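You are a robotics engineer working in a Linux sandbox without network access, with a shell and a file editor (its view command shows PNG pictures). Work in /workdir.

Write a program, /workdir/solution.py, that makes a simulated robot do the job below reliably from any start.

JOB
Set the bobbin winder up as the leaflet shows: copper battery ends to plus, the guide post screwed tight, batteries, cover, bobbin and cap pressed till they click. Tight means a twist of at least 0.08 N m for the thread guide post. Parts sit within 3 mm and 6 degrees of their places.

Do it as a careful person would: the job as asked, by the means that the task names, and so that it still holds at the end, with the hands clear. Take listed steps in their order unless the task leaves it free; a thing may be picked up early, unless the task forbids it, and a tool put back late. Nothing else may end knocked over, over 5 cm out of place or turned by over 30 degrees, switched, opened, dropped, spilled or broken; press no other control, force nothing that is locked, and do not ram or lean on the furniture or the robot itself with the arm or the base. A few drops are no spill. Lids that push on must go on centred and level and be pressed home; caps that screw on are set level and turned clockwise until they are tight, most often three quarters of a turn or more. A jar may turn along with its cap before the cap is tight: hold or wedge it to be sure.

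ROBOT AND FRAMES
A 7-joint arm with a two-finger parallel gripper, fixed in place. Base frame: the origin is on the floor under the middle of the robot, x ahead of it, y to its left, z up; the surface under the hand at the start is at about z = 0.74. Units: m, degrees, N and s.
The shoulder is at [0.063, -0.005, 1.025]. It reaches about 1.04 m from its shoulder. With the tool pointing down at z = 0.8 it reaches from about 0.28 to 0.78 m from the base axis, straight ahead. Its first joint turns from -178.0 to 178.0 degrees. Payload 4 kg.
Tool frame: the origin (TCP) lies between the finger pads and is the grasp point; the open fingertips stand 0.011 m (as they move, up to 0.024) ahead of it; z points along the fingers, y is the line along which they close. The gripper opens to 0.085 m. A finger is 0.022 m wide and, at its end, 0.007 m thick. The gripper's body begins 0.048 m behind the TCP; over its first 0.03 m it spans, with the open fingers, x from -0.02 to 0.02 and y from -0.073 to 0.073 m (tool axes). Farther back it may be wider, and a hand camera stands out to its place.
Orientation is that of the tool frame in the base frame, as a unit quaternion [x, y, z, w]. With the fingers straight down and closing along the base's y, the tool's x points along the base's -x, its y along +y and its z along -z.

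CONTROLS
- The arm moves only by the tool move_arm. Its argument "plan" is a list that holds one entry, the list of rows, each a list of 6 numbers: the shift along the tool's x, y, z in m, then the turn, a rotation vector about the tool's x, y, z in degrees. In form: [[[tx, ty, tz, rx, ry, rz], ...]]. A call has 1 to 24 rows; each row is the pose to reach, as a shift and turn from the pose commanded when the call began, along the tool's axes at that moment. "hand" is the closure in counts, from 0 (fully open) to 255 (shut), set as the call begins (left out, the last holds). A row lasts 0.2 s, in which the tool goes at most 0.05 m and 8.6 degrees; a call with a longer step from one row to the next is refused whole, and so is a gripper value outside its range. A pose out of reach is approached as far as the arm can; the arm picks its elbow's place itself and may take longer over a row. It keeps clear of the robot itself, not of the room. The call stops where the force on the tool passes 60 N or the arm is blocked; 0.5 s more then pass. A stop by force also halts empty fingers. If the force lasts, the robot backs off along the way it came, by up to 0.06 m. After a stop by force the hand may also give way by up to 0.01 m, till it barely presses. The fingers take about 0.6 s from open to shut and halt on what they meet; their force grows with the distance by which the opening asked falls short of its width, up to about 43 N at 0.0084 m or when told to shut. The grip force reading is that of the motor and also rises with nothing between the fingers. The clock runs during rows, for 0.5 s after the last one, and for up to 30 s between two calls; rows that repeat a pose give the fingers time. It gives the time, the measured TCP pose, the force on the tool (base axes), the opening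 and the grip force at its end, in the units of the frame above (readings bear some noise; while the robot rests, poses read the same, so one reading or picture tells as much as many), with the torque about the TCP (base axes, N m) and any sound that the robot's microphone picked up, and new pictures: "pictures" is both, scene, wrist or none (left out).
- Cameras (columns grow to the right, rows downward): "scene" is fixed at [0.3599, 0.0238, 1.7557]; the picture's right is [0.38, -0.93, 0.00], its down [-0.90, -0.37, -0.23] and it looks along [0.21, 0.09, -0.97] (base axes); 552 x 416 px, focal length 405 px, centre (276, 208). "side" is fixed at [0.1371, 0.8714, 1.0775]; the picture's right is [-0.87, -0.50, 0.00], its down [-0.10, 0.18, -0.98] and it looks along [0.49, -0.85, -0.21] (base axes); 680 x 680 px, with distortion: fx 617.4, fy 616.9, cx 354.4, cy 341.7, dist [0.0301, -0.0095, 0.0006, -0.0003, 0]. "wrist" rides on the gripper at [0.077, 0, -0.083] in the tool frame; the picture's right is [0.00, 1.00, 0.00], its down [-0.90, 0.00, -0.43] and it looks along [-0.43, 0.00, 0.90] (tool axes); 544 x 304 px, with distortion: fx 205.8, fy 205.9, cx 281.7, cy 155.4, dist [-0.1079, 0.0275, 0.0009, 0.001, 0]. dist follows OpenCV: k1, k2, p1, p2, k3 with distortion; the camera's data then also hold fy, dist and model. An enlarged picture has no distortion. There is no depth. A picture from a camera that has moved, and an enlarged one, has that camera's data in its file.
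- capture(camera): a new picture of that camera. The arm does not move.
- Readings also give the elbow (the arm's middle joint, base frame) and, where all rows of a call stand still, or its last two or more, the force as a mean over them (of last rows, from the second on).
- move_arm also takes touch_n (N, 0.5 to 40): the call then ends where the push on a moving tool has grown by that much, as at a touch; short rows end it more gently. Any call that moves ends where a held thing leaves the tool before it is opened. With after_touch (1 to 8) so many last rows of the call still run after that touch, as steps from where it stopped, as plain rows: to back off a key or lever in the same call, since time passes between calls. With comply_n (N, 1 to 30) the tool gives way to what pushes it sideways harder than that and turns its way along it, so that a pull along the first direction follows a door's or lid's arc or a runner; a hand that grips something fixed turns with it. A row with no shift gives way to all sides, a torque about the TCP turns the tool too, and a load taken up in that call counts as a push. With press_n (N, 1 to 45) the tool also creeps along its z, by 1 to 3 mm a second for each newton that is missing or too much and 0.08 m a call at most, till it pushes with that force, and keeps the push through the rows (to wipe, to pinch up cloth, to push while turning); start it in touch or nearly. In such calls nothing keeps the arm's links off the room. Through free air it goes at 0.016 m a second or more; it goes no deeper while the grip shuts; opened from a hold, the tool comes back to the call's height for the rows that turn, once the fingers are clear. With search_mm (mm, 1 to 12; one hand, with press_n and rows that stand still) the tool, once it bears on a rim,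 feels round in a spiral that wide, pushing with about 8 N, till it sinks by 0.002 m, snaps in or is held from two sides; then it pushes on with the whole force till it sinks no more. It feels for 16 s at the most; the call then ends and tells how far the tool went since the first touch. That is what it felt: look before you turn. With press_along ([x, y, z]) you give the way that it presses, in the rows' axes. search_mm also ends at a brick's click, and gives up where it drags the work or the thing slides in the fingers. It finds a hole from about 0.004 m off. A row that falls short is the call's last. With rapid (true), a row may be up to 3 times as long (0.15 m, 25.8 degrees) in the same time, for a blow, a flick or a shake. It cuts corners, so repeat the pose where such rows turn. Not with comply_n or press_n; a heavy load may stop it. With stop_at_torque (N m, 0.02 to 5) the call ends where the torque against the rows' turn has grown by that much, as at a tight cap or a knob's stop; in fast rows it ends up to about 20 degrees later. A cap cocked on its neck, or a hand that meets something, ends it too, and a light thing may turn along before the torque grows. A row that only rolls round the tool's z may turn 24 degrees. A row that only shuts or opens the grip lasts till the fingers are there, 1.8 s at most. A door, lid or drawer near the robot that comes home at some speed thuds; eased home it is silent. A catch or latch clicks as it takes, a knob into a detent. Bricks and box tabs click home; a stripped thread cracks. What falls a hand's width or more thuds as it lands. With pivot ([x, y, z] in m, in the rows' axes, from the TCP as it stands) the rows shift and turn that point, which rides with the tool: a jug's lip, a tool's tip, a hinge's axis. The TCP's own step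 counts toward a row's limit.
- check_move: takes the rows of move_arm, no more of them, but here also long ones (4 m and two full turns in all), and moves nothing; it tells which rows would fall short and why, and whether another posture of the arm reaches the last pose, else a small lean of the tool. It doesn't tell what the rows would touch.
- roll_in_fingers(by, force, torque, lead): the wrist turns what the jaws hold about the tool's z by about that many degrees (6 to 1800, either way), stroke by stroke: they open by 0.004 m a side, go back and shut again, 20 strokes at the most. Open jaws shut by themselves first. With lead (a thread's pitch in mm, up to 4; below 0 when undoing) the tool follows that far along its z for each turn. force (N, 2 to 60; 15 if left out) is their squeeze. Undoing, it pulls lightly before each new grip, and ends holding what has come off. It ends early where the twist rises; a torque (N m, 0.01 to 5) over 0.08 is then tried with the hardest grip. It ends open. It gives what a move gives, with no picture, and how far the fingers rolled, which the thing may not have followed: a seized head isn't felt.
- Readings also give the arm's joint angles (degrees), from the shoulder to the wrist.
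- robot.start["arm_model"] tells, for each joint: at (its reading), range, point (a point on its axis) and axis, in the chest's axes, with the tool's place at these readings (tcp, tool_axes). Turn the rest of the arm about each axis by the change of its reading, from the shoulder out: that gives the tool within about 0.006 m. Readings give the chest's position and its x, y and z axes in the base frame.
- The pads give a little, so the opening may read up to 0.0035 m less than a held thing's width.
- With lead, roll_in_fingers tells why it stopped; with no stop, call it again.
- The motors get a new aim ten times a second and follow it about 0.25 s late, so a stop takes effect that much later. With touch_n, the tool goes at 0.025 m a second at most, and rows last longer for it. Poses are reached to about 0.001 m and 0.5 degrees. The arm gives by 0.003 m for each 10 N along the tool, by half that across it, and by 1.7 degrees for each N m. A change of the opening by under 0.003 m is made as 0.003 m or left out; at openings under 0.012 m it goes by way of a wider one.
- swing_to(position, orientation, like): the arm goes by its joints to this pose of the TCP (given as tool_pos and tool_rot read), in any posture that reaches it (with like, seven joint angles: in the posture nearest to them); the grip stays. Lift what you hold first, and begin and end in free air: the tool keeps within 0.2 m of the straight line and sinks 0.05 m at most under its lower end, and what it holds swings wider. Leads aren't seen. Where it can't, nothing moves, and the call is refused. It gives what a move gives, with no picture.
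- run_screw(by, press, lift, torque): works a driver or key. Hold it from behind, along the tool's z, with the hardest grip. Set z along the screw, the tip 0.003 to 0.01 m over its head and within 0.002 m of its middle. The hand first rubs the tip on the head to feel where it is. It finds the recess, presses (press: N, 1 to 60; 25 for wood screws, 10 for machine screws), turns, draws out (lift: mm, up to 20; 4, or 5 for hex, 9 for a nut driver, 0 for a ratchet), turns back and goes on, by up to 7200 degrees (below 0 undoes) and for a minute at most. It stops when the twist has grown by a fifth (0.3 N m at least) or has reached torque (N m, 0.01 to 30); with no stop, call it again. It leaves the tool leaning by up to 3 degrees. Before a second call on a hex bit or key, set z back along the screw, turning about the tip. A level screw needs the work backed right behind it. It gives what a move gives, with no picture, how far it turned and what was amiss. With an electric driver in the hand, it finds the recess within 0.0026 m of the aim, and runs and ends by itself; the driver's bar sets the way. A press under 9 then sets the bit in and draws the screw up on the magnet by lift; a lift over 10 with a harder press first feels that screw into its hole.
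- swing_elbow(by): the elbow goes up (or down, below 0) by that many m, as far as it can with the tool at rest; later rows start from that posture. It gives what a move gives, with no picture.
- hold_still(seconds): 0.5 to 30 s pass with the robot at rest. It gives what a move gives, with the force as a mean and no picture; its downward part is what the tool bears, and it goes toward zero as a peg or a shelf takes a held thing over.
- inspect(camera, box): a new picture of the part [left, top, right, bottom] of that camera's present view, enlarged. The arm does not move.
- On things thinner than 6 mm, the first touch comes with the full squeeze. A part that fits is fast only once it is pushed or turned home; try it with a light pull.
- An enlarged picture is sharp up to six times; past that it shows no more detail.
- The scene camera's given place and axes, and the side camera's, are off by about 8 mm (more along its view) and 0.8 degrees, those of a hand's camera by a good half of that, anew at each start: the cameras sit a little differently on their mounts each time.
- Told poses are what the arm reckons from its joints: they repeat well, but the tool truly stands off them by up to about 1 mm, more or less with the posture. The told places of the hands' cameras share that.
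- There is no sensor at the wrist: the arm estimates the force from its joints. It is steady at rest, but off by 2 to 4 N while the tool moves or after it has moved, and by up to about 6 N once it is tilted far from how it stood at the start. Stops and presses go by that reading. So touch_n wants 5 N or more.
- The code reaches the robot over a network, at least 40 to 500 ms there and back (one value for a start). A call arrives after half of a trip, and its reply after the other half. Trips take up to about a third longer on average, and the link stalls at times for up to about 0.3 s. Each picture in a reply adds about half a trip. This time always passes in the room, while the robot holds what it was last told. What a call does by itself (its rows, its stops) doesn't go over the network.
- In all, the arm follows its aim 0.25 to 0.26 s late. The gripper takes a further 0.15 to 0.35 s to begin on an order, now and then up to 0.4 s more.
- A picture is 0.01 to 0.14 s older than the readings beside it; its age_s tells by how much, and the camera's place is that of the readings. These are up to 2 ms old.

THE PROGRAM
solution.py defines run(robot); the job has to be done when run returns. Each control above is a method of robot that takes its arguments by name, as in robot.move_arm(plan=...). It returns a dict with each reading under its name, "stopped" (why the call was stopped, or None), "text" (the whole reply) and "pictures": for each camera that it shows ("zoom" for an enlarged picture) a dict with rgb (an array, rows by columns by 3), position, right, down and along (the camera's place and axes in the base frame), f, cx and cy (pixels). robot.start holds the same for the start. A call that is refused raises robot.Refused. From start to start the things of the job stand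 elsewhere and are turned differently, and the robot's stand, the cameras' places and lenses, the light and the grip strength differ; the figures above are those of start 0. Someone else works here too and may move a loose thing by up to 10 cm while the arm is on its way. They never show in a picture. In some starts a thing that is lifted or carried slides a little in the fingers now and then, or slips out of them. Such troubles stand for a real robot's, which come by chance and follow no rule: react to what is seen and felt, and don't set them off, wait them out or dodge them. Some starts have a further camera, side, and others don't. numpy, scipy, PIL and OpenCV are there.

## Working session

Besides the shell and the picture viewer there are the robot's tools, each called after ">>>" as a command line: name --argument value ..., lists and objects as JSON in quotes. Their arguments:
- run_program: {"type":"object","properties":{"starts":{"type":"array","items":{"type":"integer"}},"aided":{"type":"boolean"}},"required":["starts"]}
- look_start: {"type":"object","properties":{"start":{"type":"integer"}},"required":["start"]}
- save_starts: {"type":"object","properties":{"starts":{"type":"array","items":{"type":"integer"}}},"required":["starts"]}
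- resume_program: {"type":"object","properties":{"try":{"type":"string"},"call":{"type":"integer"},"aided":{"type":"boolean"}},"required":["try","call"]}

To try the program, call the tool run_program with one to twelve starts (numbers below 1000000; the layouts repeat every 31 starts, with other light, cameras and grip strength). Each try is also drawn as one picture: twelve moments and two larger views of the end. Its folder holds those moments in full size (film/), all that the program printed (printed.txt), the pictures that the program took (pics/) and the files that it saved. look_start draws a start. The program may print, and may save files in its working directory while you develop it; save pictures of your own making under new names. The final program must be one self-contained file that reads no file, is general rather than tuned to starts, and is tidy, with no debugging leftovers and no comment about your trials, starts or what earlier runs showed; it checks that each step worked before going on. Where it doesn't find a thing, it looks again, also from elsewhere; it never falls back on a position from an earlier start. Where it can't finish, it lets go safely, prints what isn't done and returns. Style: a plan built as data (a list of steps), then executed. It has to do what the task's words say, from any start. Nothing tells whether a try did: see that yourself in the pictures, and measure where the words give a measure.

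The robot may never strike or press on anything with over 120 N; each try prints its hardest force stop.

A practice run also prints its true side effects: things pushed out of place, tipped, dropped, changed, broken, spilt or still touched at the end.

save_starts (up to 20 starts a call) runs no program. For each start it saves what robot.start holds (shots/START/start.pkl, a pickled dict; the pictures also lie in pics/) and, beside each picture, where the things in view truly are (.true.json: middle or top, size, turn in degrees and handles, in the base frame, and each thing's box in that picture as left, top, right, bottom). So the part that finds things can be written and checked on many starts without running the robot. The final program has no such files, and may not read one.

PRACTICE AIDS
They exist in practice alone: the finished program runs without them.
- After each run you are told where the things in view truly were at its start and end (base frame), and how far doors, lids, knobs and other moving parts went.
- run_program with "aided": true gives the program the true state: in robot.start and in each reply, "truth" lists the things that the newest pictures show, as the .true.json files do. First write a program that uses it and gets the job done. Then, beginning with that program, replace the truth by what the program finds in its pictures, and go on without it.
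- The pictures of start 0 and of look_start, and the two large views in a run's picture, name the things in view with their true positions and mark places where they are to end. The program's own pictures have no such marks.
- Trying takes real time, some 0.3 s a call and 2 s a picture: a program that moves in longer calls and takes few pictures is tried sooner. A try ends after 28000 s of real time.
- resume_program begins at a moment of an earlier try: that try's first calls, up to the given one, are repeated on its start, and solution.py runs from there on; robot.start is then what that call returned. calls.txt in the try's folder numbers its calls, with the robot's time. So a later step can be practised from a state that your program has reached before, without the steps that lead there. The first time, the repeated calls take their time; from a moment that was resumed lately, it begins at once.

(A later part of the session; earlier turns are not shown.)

```bash
cd /workdir && for f in $(ls src/*.py | head -3); do echo "#### $f"; cat $f; done
```

```text
#### src/10_geom.py
"""Sets up the bobbin winder: batteries, cover, guide post, bobbin, spool and cap.

Every thing is a small painted model that is fitted to the hand camera's pictures. The same models tell which
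grasps and routes are clear. PLAN, near the end, lists the steps; Job carries them out and checks each.
"""
import contextlib
import functools
import itertools
from dataclasses import dataclass

import cv2
import numpy as np
from scipy.spatial.transform import Rotation

MM = 0.001
X, Y, Z = np.eye(3)


class Trouble(Exception):
    """Something did not go as it should."""


class Slipped(Trouble):
    """The held part has left the fingers."""


class Balked(Trouble):
    """The hand could not get to a pose."""

    def __init__(self, words, goal):
        super().__init__(words)
        self.goal = goal


# ---------------------------------------------------------------- geometry

def unit(v):
    v = np.asarray(v, float)
    return v / np.maximum(np.linalg.norm(v, axis=-1, keepdims=True), 1e-12)


def rotation(vector):
    """The matrix of a rotation vector in degrees."""
    return cv2.Rodrigues(np.radians(vector))[0]


def turn(axis, degrees):
    return rotation(unit(axis) * degrees)


def turn_of(R):
    """The rotation vector of a matrix, in degrees."""
    return Rotation.from_matrix(R).as_rotvec(degrees=True)


def angle(a, b):
    return float(np.degrees(np.arccos(np.clip(unit(a) @ unit(b), -1, 1))))


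def heading(v):
    return float(np.degrees(np.arctan2(v[1], v[0])))


def wrap(degrees):
    return (degrees + 180) % 360 - 180


def align(a, b):
    """The smallest rotation that takes direction a to direction b."""
    axis = np.cross(a, b)
    if np.linalg.norm(axis) < 1e-9:
        axis = np.cross(a, X if abs(a[0]) < 0.9 else Y)
    return turn(axis, angle(a, b))


def grid(middle, half_x, half_y, pitch):
    """Points on a rectangle about a pose, in the plane of its x and y."""
    xs, ys = (np.arange(-(half // pitch), half // pitch + 1) * pitch for half in (half_x, half_y))
    return middle(np.stack(np.meshgrid(xs, ys, 0), -1).reshape(-1, 3))


class Pose:
    """A rigid placement: position p and axes R."""

    def __init__(self, p=(0, 0, 0), R=None):
        self.p = np.array(p, float)
        self.R = np.eye(3) if R is None else np.array(R, float)

    def __matmul__(self, other):
        return Pose(self(other.p), self.R @ other.R)

    def __call__(self, points):
        return np.asarray(points) @ self.R.T + self.p

    @property
    def inv(self):
        return Pose(-self.R.T @ self.p, self.R.T)

    @property
    def axis(self):
        return self.R[:, 2]

    def moved(self, shift):
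        return Pose(self.p + shift, self.R)

    def turned(self, R, about=None):
        about = self.p if about is None else about
        return Pose(about + R @ (self.p - about), R @ self.R)
#### src/20_vision.py


# ---------------------------------------------------------------- shapes and their outlines in a picture

# Each paint is the mix of log red, green and blue in which it stands out from what is around it.
PAINTS = {
    "ground": (0, 0, 0), "chrome": (0, 0, 0), "teal": (-1, 0.6, 0.4), "blue": (-1, 0, 1),
    "copper": (1, -0.2, -0.8), "red": (1.2, -1.4, 0.2), "black": (-1.1, 0, 0.2),
    "white": (-0.3, 0, 0.8), "steel": (-1, 0, 1.2), "mat": (1, -2, 1),
}
PAINT_NAMES = list(PAINTS)
PAINT_MIX = np.array(list(PAINTS.values()), np.float32)
CHROME = PAINT_NAMES.index("chrome")


def lathe(paint, *profile, at=(0, 0)):
    """A convex turned piece from (radius, height) pairs in mm."""
    a = np.linspace(0, 2 * np.pi, 48, endpoint=False)
    rings = [np.c_[at[0] + r * np.cos(a), at[1] + r * np.sin(a), np.full_like(a, z)] for r, z in profile]
    return np.vstack(rings) * MM, PAINT_NAMES.index(paint), max(r for r, _ in profile) * MM


def block(paint, xs, ys, zs, rounding=0.0):
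    """A box piece from its ranges in mm, with rounded edges if asked."""
    low, high = np.sort([xs, ys, zs]).T
    signs = np.array(list(itertools.product((-1, 1), repeat=3)))
    corners = (low + high) / 2 + signs * ((high - low) / 2 - rounding)
    if rounding:
        octant = unit([v for v in itertools.product(range(5), repeat=3) if sum(v) == 4])
        corners = (corners[:, None] + rounding * signs[:, None] * octant).reshape(-1, 3)
    return corners * MM, PAINT_NAMES.index(paint), rounding * MM


class Shape:
    """A thing as a union of painted convex pieces that are stacked along its z, seen before a backdrop.

    Lower than `sheen` mm under its origin it mirrors the ground, so its borders there may be of any colour.
    """

    def __init__(self, *pieces, backdrop="ground", sheen=np.inf):
        self.pieces, self.sheen = pieces, sheen
        clouds, paints, roundings = zip(*pieces)
        self.points = np.vstack(clouds)
        self.first = np.cumsum([0] + [len(cloud) for cloud in clouds])
        self.paints = np.array(paints + (PAINT_NAMES.index(backdrop),))
        self.roundings = np.array(roundings)
        self.low = np.array([cloud.min(0) for cloud in clouds])
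        self.high = np.array([cloud.max(0) for cloud in clouds])
        self.bounds = self.low.min(0), self.high.max(0)
        self.radius = np.linalg.norm(self.points, axis=1).max()

    def resting(self, spot, R):
        """The pose in which the shape, turned by R, rests on a spot."""
        return Pose(spot - Z * (self.points @ R[2]).min(), R)

    def distances(self, points):
        """How far each point (rows) is from each piece (columns); below zero inside."""
        def outside(a, b):
            return np.hypot(np.maximum(a, 0), np.maximum(b, 0)) + np.minimum(np.maximum(a, b), 0)

        x, y, z = np.moveaxis(np.abs(points[:, None] - (self.low + self.high) / 2) - (self.high - self.low) / 2, -1, 0)
        return outside(outside(x + self.roundings, y + self.roundings) - self.roundings, z)

    def outline(self, pose, view, spacing):
        """Points along the paint borders that the view shows, about `spacing` pixels apart."""
        eye = pose.inv(view.camera.p)
        gap = np.abs(np.clip(eye, self.low, self.high) - eye)
        order = np.lexsort((-np.hypot(gap[:, 0], gap[:, 1]), -gap[:, 2].round(6)))
        pixels, depth = view.project(pose(self.points))
        pixels = np.clip(pixels, -5000, 5000)
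        labels = np.full(view.size[::-1], -1, np.int16)
        rows = []
        for k in order if depth.min() > 0.02 else ():
            own = pixels[self.first[k]:self.first[k + 1]].astype(np.float32)
            hull = self.first[k] + cv2.convexHull(own, returnPoints=False)[:, 0]
            cv2.fillConvexPoly(labels, (pixels[hull] * 16).round().astype(np.int32), int(k), shift=4)
            after = np.roll(hull, -1)
            ends = np.cumsum(np.linalg.norm(pixels[after] - pixels[hull], axis=1))
            at = np.arange(spacing / 2, ends[-1], spacing)
            i = np.searchsorted(ends, at)
            begin = np.r_[0, ends][i]
            rows.append(np.c_[np.full(len(at), k), hull[i], after[i], (at - begin) / (ends[i] - begin)])
        rows = np.vstack(rows) if rows else np.zeros((0, 4))
        piece, a, b = rows[:, :3].astype(int).T
        local = self.points[a] + rows[:, 3:] * (self.points[b] - self.points[a])
        pixel, _ = view.project(pose(local))
        normal = unit(pixels[b] - pixels[a])[:, ::-1] * (1, -1)
        inner, outer = (labels[tuple(np.clip((pixel + side * normal).round().astype(int), 0,
                                             np.array(view.size) - 1).T[::-1])] for side in (-1.5, 1.5))
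        keep = (inner == piece) & (self.paints[outer] != self.paints[piece]) & view.shows(pose(local))
        paints = self.paints[piece], self.paints[outer]
        mix = PAINT_MIX[paints[0]] - PAINT_MIX[paints[1]]
        mix[(paints[0] == CHROME) & (outer < 0) | (local @ pose.R[2] < -self.sheen * MM)] = 0
        return Outline(local[keep], pixel[keep], normal[keep], mix[keep])


class Outline:
    """Border points: place on the shape, pixel, outward normal and the colour step to expect."""

    def __init__(self, local, pixel, normal, mix):
        self.local, self.pixel, self.normal, self.mix = local, pixel, normal, mix

    def __len__(self):
        return len(self.local)


class View:
    """An enlarged picture. `mount` is the camera's error; `blocks` are (pose, low, high) boxes in front of it."""

    def __init__(self, picture, mount=None, blocks=()):
        self.rgb = cv2.GaussianBlur(np.asarray(picture["rgb"], np.float32), (0, 0), 0.7)
        self.size = self.rgb.shape[1::-1]
        axes = Rotation.from_matrix(np.c_[picture["right"], picture["down"], picture["along"]]).as_matrix()
        self.told = Pose(picture["position"], axes)
        self.mount = mount or Pose()
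        self.f = picture["f"]
        self.centre = np.array([picture["cx"], picture["cy"]]) - 0.5
        self.blocks = blocks
        self.lenience = 0.0  # how much a step of another colour than the expected one counts

    @property
    def camera(self):
        return self.told @ self.mount

    def project(self, points):
        seen = self.camera.inv(points)
        depth = seen[..., 2]
        return seen[..., :2] / np.maximum(depth, 1e-3)[..., None] * self.f + self.centre, depth

    def on_level(self, pixel, height):
        """Where the ray through a pixel meets a level plane."""
        camera = self.camera
        ray = camera.R @ np.r_[(pixel - self.centre) / self.f, 1]
        return camera.p + ray * (height - camera.p[2]) / ray[2]

    def scale(self, point):
        """Pixels per metre at a point."""
        return self.f / max(self.project(point)[1], 0.02)

    def shows(self, points):
        """Which points are in the picture and not behind a block."""
        pixel, depth = self.project(points)
        free = (depth > 0) & np.all((pixel > 3) & (pixel < np.array(self.size) - 4), axis=-1)
        for pose, low, high in self.blocks:
            eye = pose.inv(self.camera.p)
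            ray = pose.inv(points) - eye + 1e-9
            t0, t1 = (low - eye) / ray, (high - eye) / ray
            enter, leave = np.minimum(t0, t1).max(-1), np.maximum(t0, t1).min(-1)
            free &= ~((enter < leave) & (enter < 1) & (leave > 0))
        return free

    def sample(self, pixels):
        pixels = pixels.astype(np.float32)
        return cv2.remap(self.rgb, pixels[..., 0], pixels[..., 1], cv2.INTER_LINEAR, borderMode=cv2.BORDER_REPLICATE)

    def tints(self, points):
        """The log colours at which points show."""
        return np.log(self.sample(self.project(points)[0][None])[0] + 10)

    def edges(self, outline, reach):
        """Look up to `reach` pixels along each normal for the expected step: its offset and how clear it is."""
        pad = 3
        n = int(np.ceil(reach)) + pad
        steps = np.arange(-n, n + 1)
        line = outline.pixel[:, None] + steps[None, :, None] * outline.normal[:, None]
        along = outline.normal[:, None, ::-1] * (1, -1)
        colours = sum(self.sample(line + s * along) for s in (-1.5, 0, 1.5)) / 3
        logs = np.log(colours + 10)
        drop = logs[:, :-4] - logs[:, 4:]
        any_colour = np.where(outline.mix.any(1), self.lenience, 0.4)[:, None] * np.linalg.norm(drop, axis=-1)
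        step = np.maximum(np.einsum("ijk,ik->ij", drop, outline.mix), any_colour)
        peak = (step[:, 1:-1] >= step[:, :-2]) & (step[:, 1:-1] > step[:, 2:])
        near = np.exp(-0.5 * (steps[pad:-pad] / max(reach, 2)) ** 2)
        merit = np.where(peak, np.sqrt(np.clip(step[:, 1:-1], 0, 0.6)), 0) * near
        best = merit.argmax(1) + pad
        each = np.arange(len(best))
        clear = np.where(merit.max(1) > 0, np.clip((step[each, best - 2] - 0.03) / 0.12, 0, 1), 0)
        around = colours[each[:, None], best[:, None] + np.arange(-pad, pad + 1)]
        slope = np.maximum(np.einsum("ijk,ik->ij", np.diff(around, axis=1), around[:, -1] - around[:, 0]), 0) ** 2
        fine = slope @ np.arange(0.5 - pad, pad) / (slope.sum(1) + 1e-9)
        return steps[best] + fine, clear
#### src/25_fit.py


def scan(shape, turns, spots, view, blur):
    """How well a view bears out the shape in each of the turns (rows), resting on each of the spots (columns)."""
    middle = spots.mean(0)
    sigma = max(0.8, blur * view.scale(middle))
    logs = cv2.GaussianBlur(np.log(view.rgb + 10), (0, 0), sigma)
    slopes = [cv2.Sobel(logs, -1, dx, 1 - dx, scale=0.32 * np.hypot(sigma, 1)) for dx in (1, 0)]
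    scores = np.zeros((len(turns), len(spots)))
    for k, R in enumerate(turns):
        pose = shape.resting(middle, R)
        outline = shape.outline(pose, view, max(2.0, shape.radius * view.scale(middle) / 6))
        if len(outline) < 8:
            continue
        pixels = view.project((spots - middle)[:, None] + pose(outline.local))[0].astype(np.float32)
        drop = -sum(cv2.remap(slope, pixels, None, cv2.INTER_LINEAR) * normal[:, None].astype(np.float32)
                    for slope, normal in zip(slopes, outline.normal.T))
        step = np.einsum("ijk,jk->ij", drop, outline.mix)
        painted = outline.mix.any(1)
        step[:, ~painted] = 0.3 * np.abs(drop[:, ~painted].sum(-1))
        weight = np.where(painted, 1, 0.4)
        votes = np.tanh(step / 0.2) * weight / weight.sum()
        lopsided = np.linalg.norm(votes @ (outline.normal - weight @ outline.normal / weight.sum()), axis=1)
        scores[k] = votes.sum(1) - lopsided
    return scores


def support(shape, pose, views):
    """The share of the shape's borders that the views bear out."""
    shares = []
    for view in views:
        scale = view.scale(pose.p) * MM
        outline = shape.outline(pose, view, 4)
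        if len(outline) < 12:
            return 0.0
        slack = max(1.2, (0.22 + 7 * min(shape.radius, 0.06)) * scale)
        offset, clear = view.edges(outline, 2 * slack)
        weight = np.where(outline.mix.any(1), 1, 0.4)
        shares.append(weight @ (clear * np.exp(-0.5 * (offset / slack) ** 2)) / weight.sum())
    return float(np.mean(shares))


def likeliest(pairs):
    """Of (support, pose) pairs, the one with the most support."""
    return max(pairs, key=lambda pair: pair[0], default=(0.0, None))


def fit(shape, pose, views, reaches, give=(0.02, 0.02, 0.02, 30, 30, 30), frame=None, anchor=None, mount=False):
    """Move a shape till its borders lie on the edges in the views.

    `reaches` are the search widths of the rounds in mm. `give` is how far the pose may leave `anchor`
    (three shifts in m, three turns in degrees) along the axes `frame`. With `mount`, the error of the hand
    camera's mounting is found along with the pose and left in the views.
    """
    anchor = anchor or pose
    frame = np.eye(3) if frame is None else frame
    prior = np.zeros((12, 12))
    prior[:6, :6] = np.kron(np.eye(2), frame.T) / np.r_[give[:3], np.radians(give[3:])][:, None]
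    prior[6:, 6:] = np.diag([1 / 0.005] * 3 + [1 / 0.01] * 3) * (1 if mount else 1e6)
    for reach in reaches:
        matches = []
        for view in views:
            pixels = max(2.0, reach * MM * view.scale(pose.p))
            outline = shape.outline(pose, view, 5)
            if len(outline):
                offset, clear = view.edges(outline, pixels)
                matches.append((view, outline, outline.pixel + offset[:, None] * outline.normal, clear, pixels))
        for _ in range(4):
            own = views[0].mount
            state = np.r_[pose.p - anchor.p, np.radians(turn_of(pose.R @ anchor.R.T)),
                          own.p, np.radians(turn_of(own.R))]
            state[6:] *= mount
            H, g = prior.T @ prior, prior.T @ prior @ state
            for view, outline, found, clear, pixels in matches:
                points, camera = pose(outline.local), view.camera
                pixel, depth = view.project(points)
                miss = np.sum((pixel - found) * outline.normal, axis=1)
                pull = np.c_[outline.normal * view.f, -np.sum((pixel - view.centre) * outline.normal, axis=1)]
                pull /= np.maximum(depth, 0.02)[:, None]
                world = pull @ camera.R.T
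                J = np.c_[world, np.cross(points - pose.p, world), -pull, -np.cross(camera.inv(points), pull)]
                soft = max(0.7, pixels / 4)
                weight = clear / (1 + (miss / soft) ** 2) / (4 * soft ** 2)
                H += J.T @ (J * weight[:, None])
                g += J.T @ (miss * weight)
            step = -np.linalg.solve(H, g)
            pose = Pose(pose.p + step[:3], Rotation.from_rotvec(step[3:6]).as_matrix() @ pose.R)
            if mount:
                own = own @ Pose(step[6:9], Rotation.from_rotvec(step[9:]).as_matrix())
                for view in views:
                    view.mount = own
    return pose
```

```bash
cd /workdir && cat src/30_models.py src/35_kinds.py src/40_arm.py
```

```text
# ---------------------------------------------------------------- the winder and its parts (sizes in mm)

BAY, SPINDLE, STUD, PIN = (48, 2), (-12, -24), (-66, -26), (-52, 24)
SLOTS = (BAY[1] - 12.8, BAY[1] + 12.8)
BARE = (-10, 22), (-40, -4), (-78, 4)
LEDGES = 6, 12, 18, 25  # the heights at which a part may come to lie on the bay or its cover


def winder_shape():
    """The winder; its origin is the middle of its deck, and x points to the battery bay."""
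    x = BAY[0]
    pieces = [block("white", (-95, 95), (-50, 50), (-30, 0), 5.8),
              lathe("teal", (7.9, 0), (7.9, 7.4), at=SPINDLE),
              lathe("chrome", (3, 7.4), (3, 17.7), (1.8, 19.7), at=SPINDLE),
              lathe("chrome", (7.1, 0), (7.1, 2.9), at=STUD),
              lathe("chrome", (2.6, 2.9), (2.6, 10), (2, 11), at=STUD),
              lathe("chrome", (3, 0), (3, 52), (1.7, 54), at=PIN)]
    for side, y in zip((-1, 1), SLOTS):
        pieces += [block("black", (x + side * 26.5, x + side * 30), (BAY[1] - 23.8, BAY[1] + 23.8), (0, 15.6)),
                   block("black", (x - 14, x + 1.7), (y - 7, y + 7), (0.1, 0.1)),
                   block("copper", (x + 1.7, x + 14), (y - 7, y + 7), (0.1, 0.1)),
                   block("white", (x + 4.5, x + 11.5), (y - 1, y + 1), (0.2, 0.2)),
                   block("white", (x + 7, x + 9), (y - 3.5, y + 3.5), (0.2, 0.2)),
                   block("white", (x - 11.2, x - 4.8), (y - 1, y + 1), (0.2, 0.2))]
        for end in (-1, 1):
            span = (x + end * 15.1, x + end * 20.9)
            pieces.append(block("chrome", span, (y - 7.6, y + 7.6), (0, 3.7)))
            pieces += [block("black", span, (y + s * 7.6, y + s * 10.6), (0, 11.3)) for s in (-1, 1)]
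    return Shape(*pieces)


WINDER = winder_shape()
BATTERY = Shape(lathe("blue", (6.6, -25), (7.2, -24.4), (7.2, 11)),
                lathe("copper", (7.2, 11), (7.2, 23.5), (6.4, 24.3)))
COVER = Shape(block("teal", (-33.7, 33.7), (-27.3, 27.3), (-12, 12.6), 3.4), sheen=8)
POST = Shape(lathe("chrome", (7, -16), (7, -7)), lathe("chrome", (7, -7), (10, -4.8), (3, -2.8)),
             lathe("chrome", (3, -1.9), (10, 0.1)), lathe("black", (10, 0.1), (11, 2.6), (11, 16)))
BOBBIN = Shape(lathe("steel", (10.35, -4.9)), lathe("steel", (4.3, -4.9), (4.3, 5.8)), lathe("steel", (10.35, 5.85)),
               lathe("black", (3.2, 5.9)))
SPOOL = Shape(lathe("black", (3.6, -21.1)), lathe("white", (16, -21), (16, -18)), lathe("red", (15, -18), (15, 18)),
              lathe("white", (16, 18), (16, 21)), lathe("black", (3.6, 21.1)))
CAP = Shape(lathe("teal", (15, -8), (15, -6.2), (8.6, -3.9)), lathe("teal", (8.6, -3.9), (8.2, 7), (7.2, 8)),
            lathe("black", (3.2, 8.1)))
MAT = Shape(block("mat", (-120, 120), (-270, 270), (-9, 0)))
LEAFLET = Shape(block("white", (0, 2), (-210, 210), (0, 282)))
SHIRT = Shape(lathe("teal", (95, 0), (95, 25), (50, 70)))


@dataclass(frozen=True)
class Grip:
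    """A way to take a thing; lengths are in mm.

    across: the thing's axis along which the fingers close. at: where on its z they do.
    bite: how far the fingertips go past that point. depth: how far down its z from there the pads may reach.
    steepest: the greatest slant of the fingers to its z.
    """
    across: str
    width: float
    bite: float
    at: float = 0
    depth: float = 99
    steepest: float = 180

    def tools(self, slants):
        """The tool's poses in the thing's axes."""
        facing = Pose(R={"x": turn(Z, 90), "y": np.eye(3), "z": turn(X, 90)}[self.across])
        for slant, flip in itertools.product((0,) if self.across == "z" else slants, (0, 180)):
            R = DOWN @ turn(Y, slant) @ turn(Z, flip)
            corner = self.bite * np.cos(np.radians(slant)) + 11 * np.sin(np.radians(slant))
            point = (self.at + max(0, corner - self.depth) * (slant < 70)) * MM * Z
            if slant <= self.steepest:
                yield facing @ Pose(point + R[:, 2] * (self.bite * MM - fingertip(self.width * MM)), R)


@dataclass(frozen=True, eq=False)
class Kind:
    """What is known beforehand of a kind of thing; lengths are in mm.

    grain: the pitch at which it is searched for.
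    rests: the ways it may lie, as (tilt, first heading, last heading) from the mat's heading.
    askew: further ways in which it may lie on the battery bay.
    grips: the best first. stopovers: the ways to set it down for a new grasp, as (tilt, headings, height).
    berth: extra room that the hand gives it. slack: by how much the fingers open to let it go.
    pivot: where on its z the piece lies that looks alike from either end, if there is one.
    """
    shape: Shape
    grain: float
    rests: tuple
    grips: tuple = ()
    stopovers: tuple = ()
    askew: tuple = ()
    is_round: bool = True
    berth: float = 0
    slack: float = 8
    pivot: float = 0

    def turns(self, pitch, ahead, on_bay):
        """The orientations to try in a search."""
        step = np.clip(np.degrees(1.5 * pitch / self.shape.radius), 2, 30)
        return np.array([turn(Z, ahead + swing) @ turn(Y, tilt) @ turn(Z, spin)
                         for tilt, first, last in self.rests + (self.askew if on_bay else ())
                         for spin in ((0, 90) if tilt and not self.is_round else (0,))
                         for swing in np.arange(first, last + 1e-6, step)])

    def spins(self):
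        """The turns about its own z that leave it as it was."""
        return [Pose(R=turn(Z, a)) for a in range(0, 360, 15 if self.is_round else 180)]


UPRIGHT, UPENDED = (0, 0, 0), (180, 0, 0)
STAND, LAY = (0, (0,), 0), (90, (-50, 0, 50), 0)
LEAN = (42, (-120, -60, 0, 60, 120, 180), 0)  # a flat part tips back onto its base from this
LAY_ANYHOW = (90, (-130, -90, 0, 90, 130), 5)
KINDS = {
    "mat": Kind(MAT, 12, ((0, -90, 90),)),
    "leaflet": Kind(LEAFLET, 8, ((20, -24, 24),), berth=6),
    "shirt": Kind(SHIRT, 20, (UPRIGHT,)),
    "winder": Kind(WINDER, 7, ((0, 0, 359),)),
    "battery": Kind(BATTERY, 5, ((90, 0, 359),),
                    (Grip("y", 14.4, 4), Grip("z", 50, 4)), (LAY, LAY_ANYHOW),
                    askew=((67, 0, 359), (113, 0, 359)), berth=-2.5, slack=4, pivot=-7),
    "cover": Kind(COVER, 6, ((0, 0, 179), (90, 0, 179)),
                  (Grip("y", 55.2, 4), Grip("x", 68, 4)), ((0, (0, 90), 0), LAY, LAY_ANYHOW),
                  askew=((20, 0, 359),), is_round=False),
    "post": Kind(POST, 4, (UPRIGHT, (77, 0, 359), (90, 0, 359), (115, 0, 359), UPENDED),
                 (Grip("y", 21.6, 6.5, at=9), Grip("z", 32, 6.5)), (STAND, LAY, LAY_ANYHOW), pivot=8),
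    "bobbin": Kind(BOBBIN, 4, (UPRIGHT, (35, 0, 359), (90, 0, 179)),
                   (Grip("y", 20.2, 3.3, depth=3.8), Grip("z", 11, 3.3)), (STAND, LEAN, LAY)),
    "spool": Kind(SPOOL, 5, (UPRIGHT, (90, 0, 179)),
                  (Grip("y", 31.4, 8, at=10), Grip("z", 42, 8)), (STAND, LAY, LAY_ANYHOW)),
    "cap": Kind(CAP, 4, (UPRIGHT, (35, 0, 359), (117, 0, 359), UPENDED),
                (Grip("y", 16.4, 5, at=3, depth=6, steepest=65), Grip("y", 30, 4, at=-7)),
                (STAND, LEAN, LAY, LAY_ANYHOW)),
}


# ---------------------------------------------------------------- the arm and its hand camera

SHOULDER = np.array([0.06, 0, 1.025])
UPPER_ARM, FOREARM, WRIST_TO_TCP = 0.4208, 0.3143, 0.3095
WIDE_OPEN = 0.0853
DOWN = np.diag([-1.0, 1, -1])


def fingertip(width):
    """How far the fingertips stand ahead of the TCP at an opening."""
    splay = 0.0371 - (0.085 - width) / 2
    return 0.0107 + 0.95 * (np.sqrt(0.0568 ** 2 - splay ** 2) - 0.043)


def finger_boxes(width):
    """The fingers and their links as (low, high) boxes in the tool's axes."""
    tip, half = fingertip(width) / MM, width / 2 / MM
    sections = [(11, half, half + 8, tip - 5, tip), (11, half, half + 10.5, tip - 12, tip - 5),
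                (11, half, half + 13, tip - 38, tip - 12), (14, half, half + 31, tip - 56, tip - 38),
                (20, half, max(half + 31, 64), -95, tip - 56)]
    return [np.sort([(-x, side * y0, z0), (x, side * y1, z1)], axis=0) * MM
            for x, y0, y1, z0, z1 in sections for side in (-1, 1)]


BODY_BOXES = np.array([[(-20, -38, -95), (20, 38, -48)], [(-42, -42, -360), (42, 42, -95)],
                       [(-55, -20, -118), (-26, 20, -80)], [(38, -15, -125), (96, 15, -79)],
                       [(30, -49, -158), (76, 49, -134)]]) * MM


@functools.lru_cache(maxsize=None)
def hand_points(millimetres):
    """Points on the surface of the hand at an opening, closer together near the fingertips."""
    clouds = []
    for low, high in [*finger_boxes(millimetres * MM), *BODY_BOXES]:
        spacing = np.interp(-high[2], (0, 0.04, 0.1), (0.004, 0.007, 0.016))
        lines = [np.linspace(a, b, 2 + int((b - a) / spacing)) for a, b in zip(low, high)]
        points = np.stack(np.meshgrid(*lines), -1).reshape(-1, 3)
        clouds.append(points[np.any((points == low) | (points == high), axis=1)])
    return np.vstack(clouds)


def outward(point):
    """The level direction from the shoulder to a point."""
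    return unit((point - SHOULDER) * (1, 1, 0))


def stance(pose):
    """A tool pose as position, lean and roll. The roll is nil with the camera on the far side."""
    lean = align(-Z, pose.axis)
    return np.r_[pose.p, turn_of(lean)[:2], wrap(heading(lean.T @ pose.R[:, 0]) - heading(outward(pose.p)))]


def between(start, goal, step, degrees=8):
    """Evenly spaced tool poses up to a goal, rolling the way that keeps the last joint off its stops."""
    def pose_at(s):
        return Pose(s[:3], rotation([s[3], s[4], 0]) @ turn(Z, s[5] + heading(outward(s[:3])) + 180) @ DOWN)

    a, b = stance(start), stance(goal)
    rough = [pose_at(s) for s in np.linspace(a, b, 9)]
    swing = 8 * max(np.linalg.norm(turn_of(p.R.T @ q.R)) for p, q in zip(rough, rough[1:]))
    count = int(max(np.linalg.norm(goal.p - start.p) / step, swing / degrees)) + 1
    return [pose_at(s) for s in np.linspace(a, b, count + 1)[1:]]


def posture(pose):
    """About the joint angles that reach a tool pose with the elbow up."""
    wrist = pose.p - WRIST_TO_TCP * pose.axis - SHOULDER
    span = np.linalg.norm(wrist)
    at_shoulder, at_wrist = (np.degrees(np.arccos(np.clip((a * a + span * span - b * b) / (2 * a * span), -1, 1)))
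                             for a, b in ((UPPER_ARM, FOREARM), (FOREARM, UPPER_ARM)))
    hand = (turn(Z, heading(wrist)) @ turn(Y, angle(wrist, Z) + at_wrist)).T @ pose.axis
    return [heading(wrist), angle(wrist, Z) - at_shoulder, 0, at_shoulder + at_wrist, 0,
            heading(hand[::-2]), stance(pose)[5]]


def strain(pose, allowance=0.0):
    """How awkward a tool pose is for the arm: about 1 is much, and infinite is too much."""
    span, tilt = np.linalg.norm(pose.p - WRIST_TO_TCP * pose.axis - SHOULDER), angle(pose.axis, -Z)
    if not 0.29 - 0.02 * allowance < span < 0.728 + 0.005 * allowance or tilt > 66 + 5 * allowance:
        return np.inf
    swivel, pitch, _, _, _, bend, roll = posture(pose)
    if max(abs(swivel) / 100, abs(bend) / 108) > 1 + 0.055 * allowance:
        return np.inf
    if abs(roll) > 145 + 15 * allowance or pitch < 8 - 6 * allowance:
        return np.inf
    return ((tilt / 60) ** 2 + (roll / 145) ** 4 + 0.1 * (roll / 145) ** 2 + 0.5 * (max(0, span - 0.69) / 0.04) ** 2
            + np.interp(bend, (-10, 30), (0.5, 0)) + np.interp(pitch, (8, 20), (0.3, 0))
            + np.interp(abs(swivel), (60, 100), (0, 0.4)) * (1 + 2 * (roll / 145) ** 2))


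class Arm:
    """The robot's controls in terms of poses. Rows start from the measured pose, which takes out its lag."""

    def __init__(self, robot):
        self.robot = robot
        self.clicks = 0
        self.gripped = 0.0  # the width of what the fingers shut on
        self.read(robot.start)
        self.lens = robot.start["pictures"]["wrist"]
        self.eye = self.pose.inv @ View(self.lens).told
        self.mount = Pose()

    def read(self, reply):
        self.pose = Pose(reply["tool_pos"], Rotation.from_quat(reply["tool_rot"]).as_matrix())
        self.width, self.joints = reply["width"], reply["joint angles"]
        self.clicks += "snap" in reply["text"]
        return reply

    def follow(self, poses, **options):
        """Go through poses. Tells whether a touch that was asked for ended the move."""
        for first in range(0, len(poses), 22):
            steps = [self.pose.inv @ pose for pose in poses[first:first + 22]]
            rows = [np.r_[step.p, turn_of(step.R)].tolist() for step in steps + steps[-1:]]
            reply = self.read(self.robot.move_arm(plan=[rows], **options))
            if self.width < self.gripped - 0.004:
                self.gripped = 0.0
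                raise Slipped("the part has slipped out of the fingers")
            if "as much as was asked" in (reply["stopped"] or ""):
                return True
            if reply["stopped"]:
                raise Trouble(reply["stopped"])
            if "out of reach" in reply["text"]:
                raise Balked("a pose was out of reach", poses[-1])
        return False

    def move(self, goal, step=0.03):
        self.follow(between(self.pose, goal, step))

    def feel(self, goal, force, step=0.002):
        """Creep toward a goal till the push has grown by `force`. Tells whether it has."""
        step = max(step, np.linalg.norm(goal.p - self.pose.p) / 21.5)
        return self.follow(between(self.pose, goal, step), touch_n=force)

    def jaws(self, width):
        counts = int(np.clip(round(255 * (1 - width / WIDE_OPEN)), 0, 255))
        self.read(self.robot.move_arm(plan=[[[0] * 6] * 2], hand=counts))
        self.gripped = 0.0 if width else self.width

    def twist(self, degrees, torque):
        """One clockwise stroke on a screw head, ending open. Tells whether the twist rose to `torque`."""
        reply = self.read(self.robot.roll_in_fingers(by=degrees, force=25, torque=torque, lead=1.3))
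        self.gripped = 0.0
        return "twist" in (reply["stopped"] or "")

    def raise_elbow(self):
        """Bring the elbow back up if it has drifted aside. Tells whether all joints then have room."""
        if abs(self.joints[2]) > 30:
            self.read(self.robot.swing_elbow(by=0.3))
        return np.all(np.abs(self.joints)[[2, 4, 6]] < (90, 120, 165))

    def swing(self, goal):
        """Go to a pose by the joints, into the posture with the elbow up. Tells whether the arm could."""
        position, orientation = goal.p.tolist(), Rotation.from_matrix(goal.R).as_quat().tolist()
        try:
            self.read(self.robot.swing_to(position=position, orientation=orientation, like=posture(goal)))
        except self.robot.Refused:
            return False
        return True

    def aimed(self, target, distance, tilt, side=0):
        """The tool pose that shows a target well above the fingers in the picture."""
        R = turn(Z, heading(outward(target)) + side + 180) @ DOWN @ turn(Y, tilt)
        ray = R @ self.eye.R @ unit([0, -0.22, 1])
        return Pose(target - distance * ray - R @ self.eye.p, R)

    def look(self, point=None, size=None):
        """The hand camera's whole view, or the part of it that shows `size` metres about a point."""
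        whole = np.array(self.lens["rgb"].shape[1::-1], float)
        middle, half = whole / 2, whole / 2
        if point is not None:
            seen = (self.pose @ self.eye @ self.mount).inv(point)
            ray = seen[:2] / seen[2]
            k1, k2 = self.lens["dist"][:2]
            middle = ray * (1 + k1 * (ray @ ray) + k2 * (ray @ ray) ** 2) * self.lens["f"]
            half = half * np.clip(size / seen[2] * self.lens["f"] / whole[1], 1 / 6, 1)
            middle = np.clip(middle + (self.lens["cx"], self.lens["cy"]), half, whole - half)
        reply = self.robot.inspect(camera="wrist", box=np.r_[middle - half, middle + half].tolist())
        self.clicks += "snap" in reply["text"]
        blocks = [(self.pose, low - 0.7 * MM, high + 0.7 * MM) for low, high in finger_boxes(self.width)]
        return View(reply["pictures"]["zoom"], self.mount, blocks)
```

```bash
cd /workdir && cat src/50_room.py src/60_pilot.py
```

```text
# ---------------------------------------------------------------- what is on the table

SQUARE = (0.02, 0.02, 2e-4, 0.1, 0.1, 20)  # how far a fit may move a part that rests squarely


class Thing:
    """A thing on the table. Its pose is None while unknown; once mounted, `seat` is its pose on the winder."""

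    def __init__(self, name):
        self.name, self.kind, self.shape = name, KINDS[name], KINDS[name].shape
        self.pose = self.seat = None
        self.fast = False


class Room:
    """The things as last seen: what they stand on, and how near the hand may come."""

    def __init__(self, part_names):
        self.table = 0.74
        self.mat, self.leaflet, self.shirt, self.winder = map(Thing, ("mat", "leaflet", "shirt", "winder"))
        self.parts = [Thing(name) for name in part_names]
        self.vacated = []  # where the batteries lay: their chocks stay there
        self.plus = {}  # for each battery slot, the way along the winder's x to its plus mark
        self.white = np.zeros(3)  # the log colour of the winder's deck

    def known(self):
        """The things whose poses are known; mounted parts go where the winder goes."""
        for part in self.parts:
            if part.seat:
                part.pose = self.winder.pose and self.winder.pose @ part.seat
        return [t for t in (self.mat, self.leaflet, self.shirt, self.winder, *self.parts) if t.pose is not None]

    def ground(self, points, without=None):
        """The points set down on what is under them: the table, the mat or the winder's deck."""
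        heights = np.full(len(points), self.table)
        for base in (self.mat, self.winder):
            if base.pose is not None and base is not without:
                heights[np.all(np.abs(base.pose.inv(points)[:, :2]) < base.shape.high[0, :2], axis=1)] = base.pose.p[2]
        return np.c_[points[:, :2], heights]

    def over_bay(self, points):
        """Which points are over the battery bay or right beside it."""
        return np.all(np.abs(self.winder.pose.inv(points)[:, :2] / MM - BAY) < (40, 34), axis=1)

    def perches(self, points, thing):
        """The spots at the points on which a thing may rest. A part may lie on the bay too, but inside nothing."""
        spots = self.ground(points, without=thing)
        if thing in self.parts:
            bay = spots[self.over_bay(spots)]
            spots = np.vstack([spots, *(bay + height * MM * Z for height in LEDGES)])
            spots = spots[self.elbow_room(spots, (thing,)) > 0]
        return spots

    def is_taken(self, point, thing):
        """Whether a point lies inside another part of a thing's kind."""
        return any(twin.shape.distances(twin.pose.inv([point])).min() < 0
                   for twin in self.known() if twin.kind is thing.kind and twin is not thing)

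    def gaps(self, points, without=()):
        """The distances from a cloud of points to the table and to each thing near it."""
        gaps = [points[:, 2].min() - self.table]
        for thing in self.known():
            if thing not in without:
                local = thing.pose.inv(points)
                low, high = thing.shape.bounds
                near = local[np.all((local > low - 0.025) & (local < high + 0.025), axis=1)]
                if len(near):
                    gaps.append(thing.shape.distances(near).min() - thing.kind.berth * MM)
        return np.array(gaps)

    def elbow_room(self, spots, without=()):
        """For each spot on the ground, the distance to the nearest thing that stands on the table or mat."""
        room = np.full(len(spots), 0.2)
        for thing in self.known():
            if thing is not self.mat and thing not in without:
                room = np.minimum(room, thing.shape.distances(thing.pose.inv(spots + 0.006 * Z)).min(1))
        return room

    def looks(self, thing):
        """The shape that a thing shows; the winder's takes in the parts mounted on it."""
        if thing is not self.winder:
            return thing.shape
        return Shape(*WINDER.pieces, *((part.seat(points), paint, 0) for part in self.parts if part.seat
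                                       for points, paint, _ in part.shape.pieces))

    def read_deck(self, views):
        """Find the end of each battery slot that bears the copper plus mark, and note how white shows."""
        def tint(x, y):
            points = self.winder.pose(grid(Pose((x * MM, y * MM, 0)), 0.004, 0.006, 0.002))
            return np.mean([view.tints(points) for view in views], axis=(0, 1))

        self.plus = {y: 1 if (tint(BAY[0] + 8, y) - tint(BAY[0] - 8, y)) @ PAINTS["copper"] > 0 else -1 for y in SLOTS}
        self.white = np.median([tint(x, y) for x, y in BARE], axis=0)

    def vet_cover(self, cover, score, pose, views):
        """A cover has to be teal inside its outline. Its top is smooth, while its hollow side shows edges."""
        inside = grid(pose, 0.028, 0.022, 0.002)
        if np.median([(view.tints(inside) - self.white) @ PAINTS["teal"] for view in views]) < 0.12:
            return 0.0, pose
        sides = [pose, pose @ Pose(R=turn(X, 180))]
        for (side, other), view in itertools.product((sides, sides[::-1]), views):
            if angle(side.axis, view.camera.p - side.p) < 60:
                face = grid(side.moved(0.012 * side.axis), 0.027, 0.021, MM)
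                steps = sum(np.abs(view.tints(face + MM * way) - view.tints(face - MM * way)) for way in side.R.T[:2])
                return score, side if np.percentile(steps, 97) < 0.45 else other
        return score, max(sides, key=lambda side: side.axis @ (cover.pose or pose).axis)

    def survey(self, thing, views, spots, pitch, on_bay=False):
        """The orientations tried, and for each view how well each of them fits at each spot."""
        ahead = heading(outward(spots.mean(0)) if self.mat.pose is None else self.mat.pose.R[:, 0])
        turns = thing.kind.turns(pitch, ahead, on_bay)
        return turns, [scan(self.looks(thing), turns, spots, view, 0.6 * pitch) for view in views]

    def hypotheses(self, thing, views, spots, pitch):
        """Differing poses about the spots that suit one view or all: the best few, and the best of each tilt."""
        spots = self.perches(spots, thing)
        turns, tables = self.survey(thing, views, spots, pitch, thing in self.parts and self.over_bay(spots).any())
        for scores in tables + [sum(tables)] * (len(views) > 1):
            rank, taken = scores.max(1), []
            for k in np.argsort(-rank):
                new_tilt = all(abs(turns[k, 2, 2] - R[2, 2]) > 0.01 for R in taken)
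                new_turn = all(np.linalg.norm(turns[k] - R) > 0.6 for R in taken) and len(taken) < 4
                if rank[k] >= 0.55 * rank.max() > 0 and (new_tilt or new_turn):
                    taken.append(turns[k])
                    yield self.looks(thing).resting(spots[scores[k].argmax()], turns[k])

    def settled(self, thing, pose, views, reaches):
        """The support and the pose of a thing that is fitted as resting squarely."""
        shape = self.looks(thing)
        pose = fit(shape, pose, views, reaches, SQUARE if thing in self.parts else (0.02, 0.02, 0.003, 0.3, 0.3, 20))
        return support(shape, pose, views), pose

    def propped(self, part, pose, views, reaches, lean):
        """The same for a part that may lean on something, which counts as a little less likely."""
        pose = pose.turned(rotation(lean)).moved(0.7 * part.shape.radius * np.radians(np.linalg.norm(lean)) * Z)
        pose = fit(part.shape, pose, views, reaches, (0.02, 0.02, 0.002 * len(views), 12, 12, 20))
        points = pose(part.shape.points)
        sunk = self.table - points[:, 2].min()
        if sunk > 0:
            pose = fit(part.shape, pose.moved(sunk * Z), views, reaches[-3:], SQUARE)
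        return support(part.shape, pose, views) - 0.08, pose

    def recognise(self, thing, views, spots, pitch):
        """The support and the best pose of a thing about the spots. A part's best fits are begun anew from near by."""
        def best(count):
            poses = []
            for _, pose in sorted(found, key=lambda pair: -pair[0]):
                if all(angle(pose.axis, other.axis) > 20 for other in poses):
                    poses.append(pose)
            return poses[:count]

        reaches, thorough = pitch / MM * np.array([2, 1.3, 0.7, 0.4, 0.25]), len(views) > 1
        found = [self.settled(thing, pose, views, reaches) for pose in self.hypotheses(thing, views, spots, pitch)]
        if thing.kind.pivot:
            found += [self.settled(thing, pose.turned(turn(Z, 180), pose(thing.kind.pivot * MM * Z)), views, reaches)
                      for pose in best(3)]
        if thing in self.parts:
            level = [X, Y, -X, -Y] * thorough
            found += [self.settled(thing, pose.moved(0.002 * way).turned(turn(Z, swing)), views, reaches)
                      for pose in best(2) for way in level for swing in (-7, 7)]
            found += [self.propped(thing, pose, views, reaches, 9 * way)
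                      for pose in best(1 + 2 * thorough) for way in (0 * Z, *level)]
        score, pose = likeliest(pair for pair in found if not self.is_taken(pair[1].p, thing))
        return self.vet_cover(thing, score, pose, views) if pose and thing.name == "cover" else (score, pose)

    def candidates(self, thing, view, count):
        """The likeliest places of a thing in a wide view, best first."""
        pitch = thing.kind.grain * MM
        spots = self.perches(grid(self.mat.pose, 0.29, 0.46, pitch), thing)
        spots = spots[view.shows(spots) & (self.elbow_room(spots) > 0.004)]
        if self.leaflet.pose is not None:
            behind = self.leaflet.pose.inv(spots)
            spots = spots[(behind[:, 0] < 0) | (np.abs(behind[:, 1]) > LEAFLET.high[0, 1])]
        off_mat = MAT.distances(self.mat.pose.inv(spots))[:, 0]
        _, (scores,) = self.survey(thing, [view], spots, pitch)
        scores = scores.max(0) * np.interp(off_mat, (0.09, 0.2), (1, 0.6))
        for _ in range(count):
            best = spots[scores.argmax()]
            yield best
            scores[np.linalg.norm(spots - best, axis=1) < max(0.02, 0.7 * thing.shape.radius)] = -1

    def free_spots(self, part):
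        """Three roomy places on the mat, within easy reach, to set a part down."""
        spots = grid(self.mat.pose, 0.095, 0.245, 0.019)
        room = self.elbow_room(spots, (part,))
        for place in self.vacated:
            room = np.minimum(room, np.linalg.norm((spots - place)[:, :2], axis=1) - 0.02)
        reach = np.linalg.norm((spots - SHOULDER)[:, :2], axis=1)
        merit = np.where(room > part.shape.radius + 0.005, np.minimum(room, 0.08) - 0.2 * np.abs(reach - 0.55), -1)
        for _ in range(3):
            if merit.max() > -1:
                best = spots[merit.argmax()]
                yield best
                merit[np.linalg.norm(spots - best, axis=1) < 0.07] = -1


# ---------------------------------------------------------------- getting about and finding things

SURE = 0.65  # the support at which a search ends at once
LIKELY = 0.42  # the support at which a thing counts as found
FAINT = 0.3  # the support under which a thing is not where it ought to be


class Hold:
    """A part between the fingers: its pose in the tool's axes, its width, and the opening that goes round it."""

    def __init__(self, part, pose, width, gape):
        self.part, self.pose, self.width, self.gape = part, pose, width, gape
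        self.seen = None  # the pose as the camera makes it out
        self.clearness = 0.0  # the support for that when the part was taken

    @property
    def openings(self):
        return self.width, self.width + self.part.kind.slack * MM


class Pilot:
    """Moves the hand about clear of everything, and keeps the room's things measured."""

    def __init__(self, robot, part_names):
        self.arm, self.room = Arm(robot), Room(part_names)
        self.scene = View(robot.start["pictures"]["scene"])
        self.hold = None
        self.shunned = []  # tool poses that the hand has failed to get to

    def awkwardness(self, tool, openings, without=(), least=1 * MM):
        """The arm's strain at a pose, plus a price for coming near things; infinite if it cannot be."""
        cost = strain(tool)
        if cost < np.inf:
            gaps = self.room.gaps(tool(np.vstack([hand_points(round(w / MM)) for w in openings])), without)
            cost += 0.4 * np.sum(np.maximum(0, 1 - (gaps - least) / 0.008) ** 2) if gaps.min() > least else np.inf
        return cost + 1.5 * sum(np.linalg.norm(tool.p - pose.p) < 0.08 and np.linalg.norm(tool.R - pose.R) < 0.6
                                for pose in self.shunned)

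    def route(self, start, goal):
        """The lowest and straightest poses from start to goal at which the hand and its load stay clear."""
        cloud, without = hand_points(round(self.arm.width / MM)), ()
        if self.hold:
            cloud, without = np.vstack([cloud, self.hold.pose(self.hold.part.shape.points)]), (self.hold.part,)

        def gap(pose):
            return self.room.gaps(pose(cloud), without).min()

        wanted = min(0.015, gap(start) - MM, gap(goal) - MM)
        for back, level in itertools.product((0, 0.06, 0.13), (0, 0.11, 0.14, 0.17, 0.21, 0.27)):
            stops = [start, *(self.above(pose, level, back) for pose in (start, goal) if level or back), goal]
            poses = [pose for a, b in zip(stops, stops[1:]) for pose in between(a, b, 0.03)]
            if all(strain(pose, allowance=1) < np.inf and gap(pose) > wanted for pose in poses):
                return poses
        raise Balked("no clear route was found", goal)

    def above(self, pose, level, back=0.0):
        """A pose lifted to at least a level over the table, and drawn back toward the robot."""
        return pose.moved(Z * max(0, self.room.table + level - pose.p[2]) - back * outward(pose.p))

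    def rise(self, level):
        """Lift the hand toward a level over the table, as far as the arm can."""
        for back in (0, 0.04, -0.04):
            if self.arm.pose.p[2] < self.room.table + level - 0.01:
                with contextlib.suppress(Balked):
                    self.arm.move(self.above(self.arm.pose, level, back), step=0.015)

    def travel(self, goal):
        """Go to a pose. If there is no route, or the arm winds itself up on it, it is lifted and swung over."""
        arm = self.arm
        with contextlib.suppress(Balked):
            arm.follow(self.route(arm.pose, goal))
            if arm.raise_elbow():
                return
        self.rise(0.22)
        lofts = [self.above(goal, level, back) for level in (0.25, 0.2) for back in (0.1, 0.05, 0, -0.05)]
        loft = min(lofts, key=lambda pose: self.awkwardness(pose, [arm.width], least=0.02))
        if arm.pose.p[2] < self.room.table + 0.18 or strain(loft) == np.inf or not arm.swing(loft):
            raise Balked("the arm could not swing round", goal)
        arm.follow(self.route(arm.pose, goal))

    def look(self, point, size, over_winder=False):
        """An enlarged view that knows what stands in its way."""
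        view = self.arm.look(point, size)
        if self.hold and over_winder:
            view.blocks.append((self.arm.pose @ self.hold.pose, *self.hold.part.shape.bounds))
        return view

    def viewpoints(self, target, distance, sides=(0,), shifts=(0,)):
        """The easiest poses, shifted sideways, that show a target; the nearest first, and none if none can be."""
        def cost(poses):
            return sum(self.awkwardness(pose, [self.arm.width], least=0.015) for pose in poses)

        middles = [self.arm.aimed(target, distance, tilt, side) for tilt in range(-6, 48, 8) for side in sides]
        poses = min(([middle.moved(middle.R[:, 1] * shift) for shift in shifts] for middle in middles), key=cost)
        return sorted(poses, key=lambda pose: np.linalg.norm(pose.p - self.arm.pose.p)) if cost(poses) < np.inf else []

    def views_from(self, poses, target, size):
        views = []
        for pose in poses:
            self.travel(pose)
            views.append(self.look(target, size, over_winder=True))
        return views

    def close_views(self, target, size):
        """Two views of a point from side by side."""
        for distance in (0.21, 0.27):
            poses = self.viewpoints(target, distance, (0, 35, -35, 70, -70), (-0.045, 0.045))
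            if poses:
                return self.views_from(poses, target, size)
        raise Trouble("a place could not be looked at from close by")

    def vantages(self, places=((-0.02, 0, 0.46), (0, 0.2, 0.36), (0, -0.2, 0.36), (0.14, 0, 0.47), (-0.12, 0, 0.38))):
        """High poses that show the mat, its ends, and what is behind and before it, from (x, y, distance)."""
        mat = self.room.mat.pose
        for x, y, distance in places:
            target = mat([x, y, 0])
            side = np.clip(wrap(heading(mat.R[:, 0]) - heading(outward(target))), -40, 40)
            yield from self.viewpoints(target, distance, [side])

    def find_mat(self):
        """Look first where the scene camera looks, then to either side of that."""
        arm, room = self.arm, self.room
        hint = self.scene.on_level(self.scene.centre, room.table)
        self.rise(0.36)
        for swing in (0, 35, -35, 70, -70):
            target = SHOULDER * (1, 1, 0) + 0.6 * turn(Z, swing) @ outward(hint) + room.table * Z
            if not arm.swing(arm.aimed(target, 0.48, 14)):
                continue
            score, pose = room.recognise(room.mat, [arm.look()], grid(Pose(target), 0.25, 0.25, 0.012), 0.012)
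            if score > LIKELY:
                room.mat.pose = pose if pose.R[:, 0] @ outward(pose.p) > 0 else pose.turned(turn(Z, 180))
                return
        raise Trouble("the mat was not found")

    def map_surroundings(self):
        """Measure the mat, the leaflet behind it and the shirt beside it."""
        room = self.room
        for vantage in self.vantages(((0.1, 0, 0.47), (0.18, 0.1, 0.42), (0.18, -0.1, 0.42))):
            self.travel(vantage)
            wide = self.arm.look()
            mat = room.mat.pose = fit(MAT, Pose((*room.mat.pose.p[:2], room.table + 0.009), room.mat.pose.R), [wide],
                                      (20, 12, 6, 3), give=(0.05, 0.05, 1e-4, 0.01, 0.01, 10))
            spots = room.ground(grid(mat, 0.4, 0.6, 0.02))
            _, (scores,) = room.survey(room.shirt, [wide], spots, 0.02)
            room.shirt.pose = Pose(spots[scores.argmax()]) if scores.max() > 0.4 else room.shirt.pose
            behind = grid(mat.moved(0.2 * mat.R[:, 0]), 0.1, 0.25, 0.008)
            score, pose = room.recognise(room.leaflet, [wide], behind, 0.008)
            if score > LIKELY:
                room.leaflet.pose = pose
                return

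    def touch_deck(self):
        """The height of the winder's deck, felt with the shut fingertips on a bare part of it."""
        arm, deck = self.arm, self.room.winder.pose
        tips, tools = hand_points(0), []
        for spot, lean, roll in itertools.product(BARE, (0, 10, 20), range(-90, 91, 30)):
            point = deck(np.r_[spot, 5] * MM)
            R = turn(np.cross(outward(point), Z), lean) @ turn(Z, heading(outward(point)) + roll + 180) @ DOWN
            tools.append(Pose(point - fingertip(0) * R[:, 2], R))
        tool = min(tools, key=lambda pose: self.awkwardness(pose, [0]))
        arm.jaws(0)
        self.travel(tool.moved(0.04 * Z))
        arm.move(tool.moved(0.018 * Z))
        touched = arm.feel(tool.moved(-0.028 * Z), 6)
        height = arm.pose(tips)[:, 2].min()
        arm.move(tool.moved(0.06 * Z))
        arm.jaws(WIDE_OPEN)
        if not touched:
            raise Trouble("the winder's deck was not felt")
        return height

    def calibrate(self):
        """Find how the hand camera sits on its mount, and the table's height, by viewing and touching the winder."""
        arm, room, winder = self.arm, self.room, self.room.winder
        middle = winder.pose.p
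        views = self.views_from(self.viewpoints(middle, 0.4), middle, 0.2)
        views += self.views_from(self.viewpoints(middle, 0.25, shifts=(-0.11, 0.11)), middle, 0.2)
        for side in (80, -80):
            poses = self.viewpoints(middle, 0.22, [side]) or self.viewpoints(middle, 0.27, [side / 2])
            views += self.views_from(poses, middle, 0.2)
        winder.pose = fit(WINDER, winder.pose, views, (22, 16, 11, 7, 4, 2, 1), (0.02, 0.02, 3e-4, 0.1, 0.1, 10),
                          mount=True)
        if support(WINDER, winder.pose, views) < SURE:
            raise Trouble("the views of the winder do not agree")
        lookout, deck = arm.pose, self.touch_deck()
        winder.pose = fit(WINDER, winder.pose, views, (1, 3, 2, 1, 0.6), (0.02, 0.02, 1e-5, 0.02, 0.02, 10),
                          anchor=Pose((*winder.pose.p[:2], deck), turn(Z, heading(winder.pose.R[:, 0]))), mount=True)
        arm.mount = views[0].mount
        room.read_deck(views)
        self.travel(lookout)
        if not self.confirm(winder, middle, 0.2):
            raise Trouble("the winder has moved while it was measured")
        foot = deck + WINDER.bounds[0][2]
        room.table = min(foot, foot - 0.009, key=lambda level: abs(level - room.table))

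    def seek(self, thing, not_at=()):
        """Search the table for a thing, from one vantage after another."""
        thing.pose, pitch, best = None, thing.kind.grain * MM / 3, (LIKELY, None)
        for vantage in self.vantages():
            self.travel(vantage)
            for spot in self.room.candidates(thing, self.arm.look(), 6):
                if all(np.linalg.norm((spot - place)[:2]) > 0.02 for place in not_at) and best[0] < SURE:
                    view = self.arm.look(spot, 2.2 * thing.shape.radius + 0.02)
                    found = self.room.recognise(thing, [view], grid(Pose(spot), 9 * pitch, 9 * pitch, pitch), pitch)
                    best = likeliest([best, found])
            if best[0] >= SURE:
                break
        thing.pose = best[1]
        if not thing.pose:
            raise Trouble(f"the {thing.name} was not found")

    def locate(self, thing):
        """Measure a thing from close by, in the middle of the views; search for it if it is not where it was seen."""
        pitch, not_at = thing.kind.grain * MM / 3, []
        for _ in range(5):
            if thing.pose is None:
                self.seek(thing, not_at[1:])
            place = thing.pose.p
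            views = self.close_views(place, 2 * thing.shape.radius + 0.035)
            score, thing.pose = self.room.recognise(thing, views, grid(Pose(place), 0.022, 0.022, pitch), pitch)
            if score < LIKELY:
                thing.pose = None
                not_at.append(place)
            elif np.linalg.norm((thing.pose.p - place)[:2]) < 0.012:
                return
        raise Trouble(f"the {thing.name} was not found")

    def confirm(self, thing, point, size):
        """Check in one view that a thing is still in its place, and touch its pose up. Tells whether it is."""
        shape, view = self.room.looks(thing), self.look(point, size, over_winder=True)
        pose = fit(shape, thing.pose, [view], (4, 2.5, 1.5, 0.8, 0.5), give=(0.01, 0.01, 1e-4, 0.02, 0.02, 5))
        if support(shape, pose, [view]) < LIKELY:
            return False
        thing.pose = pose
        return True

    def survey(self):
        """Find everything before anything is touched. A part that is missed is sought again at its step."""
        self.room.winder.pose = None
        self.find_mat()
        self.map_surroundings()
        self.seek(self.room.winder)
        self.calibrate()
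        self.map_surroundings()
        for part in sorted(self.room.parts, key=lambda part: -part.shape.radius):
            with contextlib.suppress(Trouble):
                self.seek(part)
```

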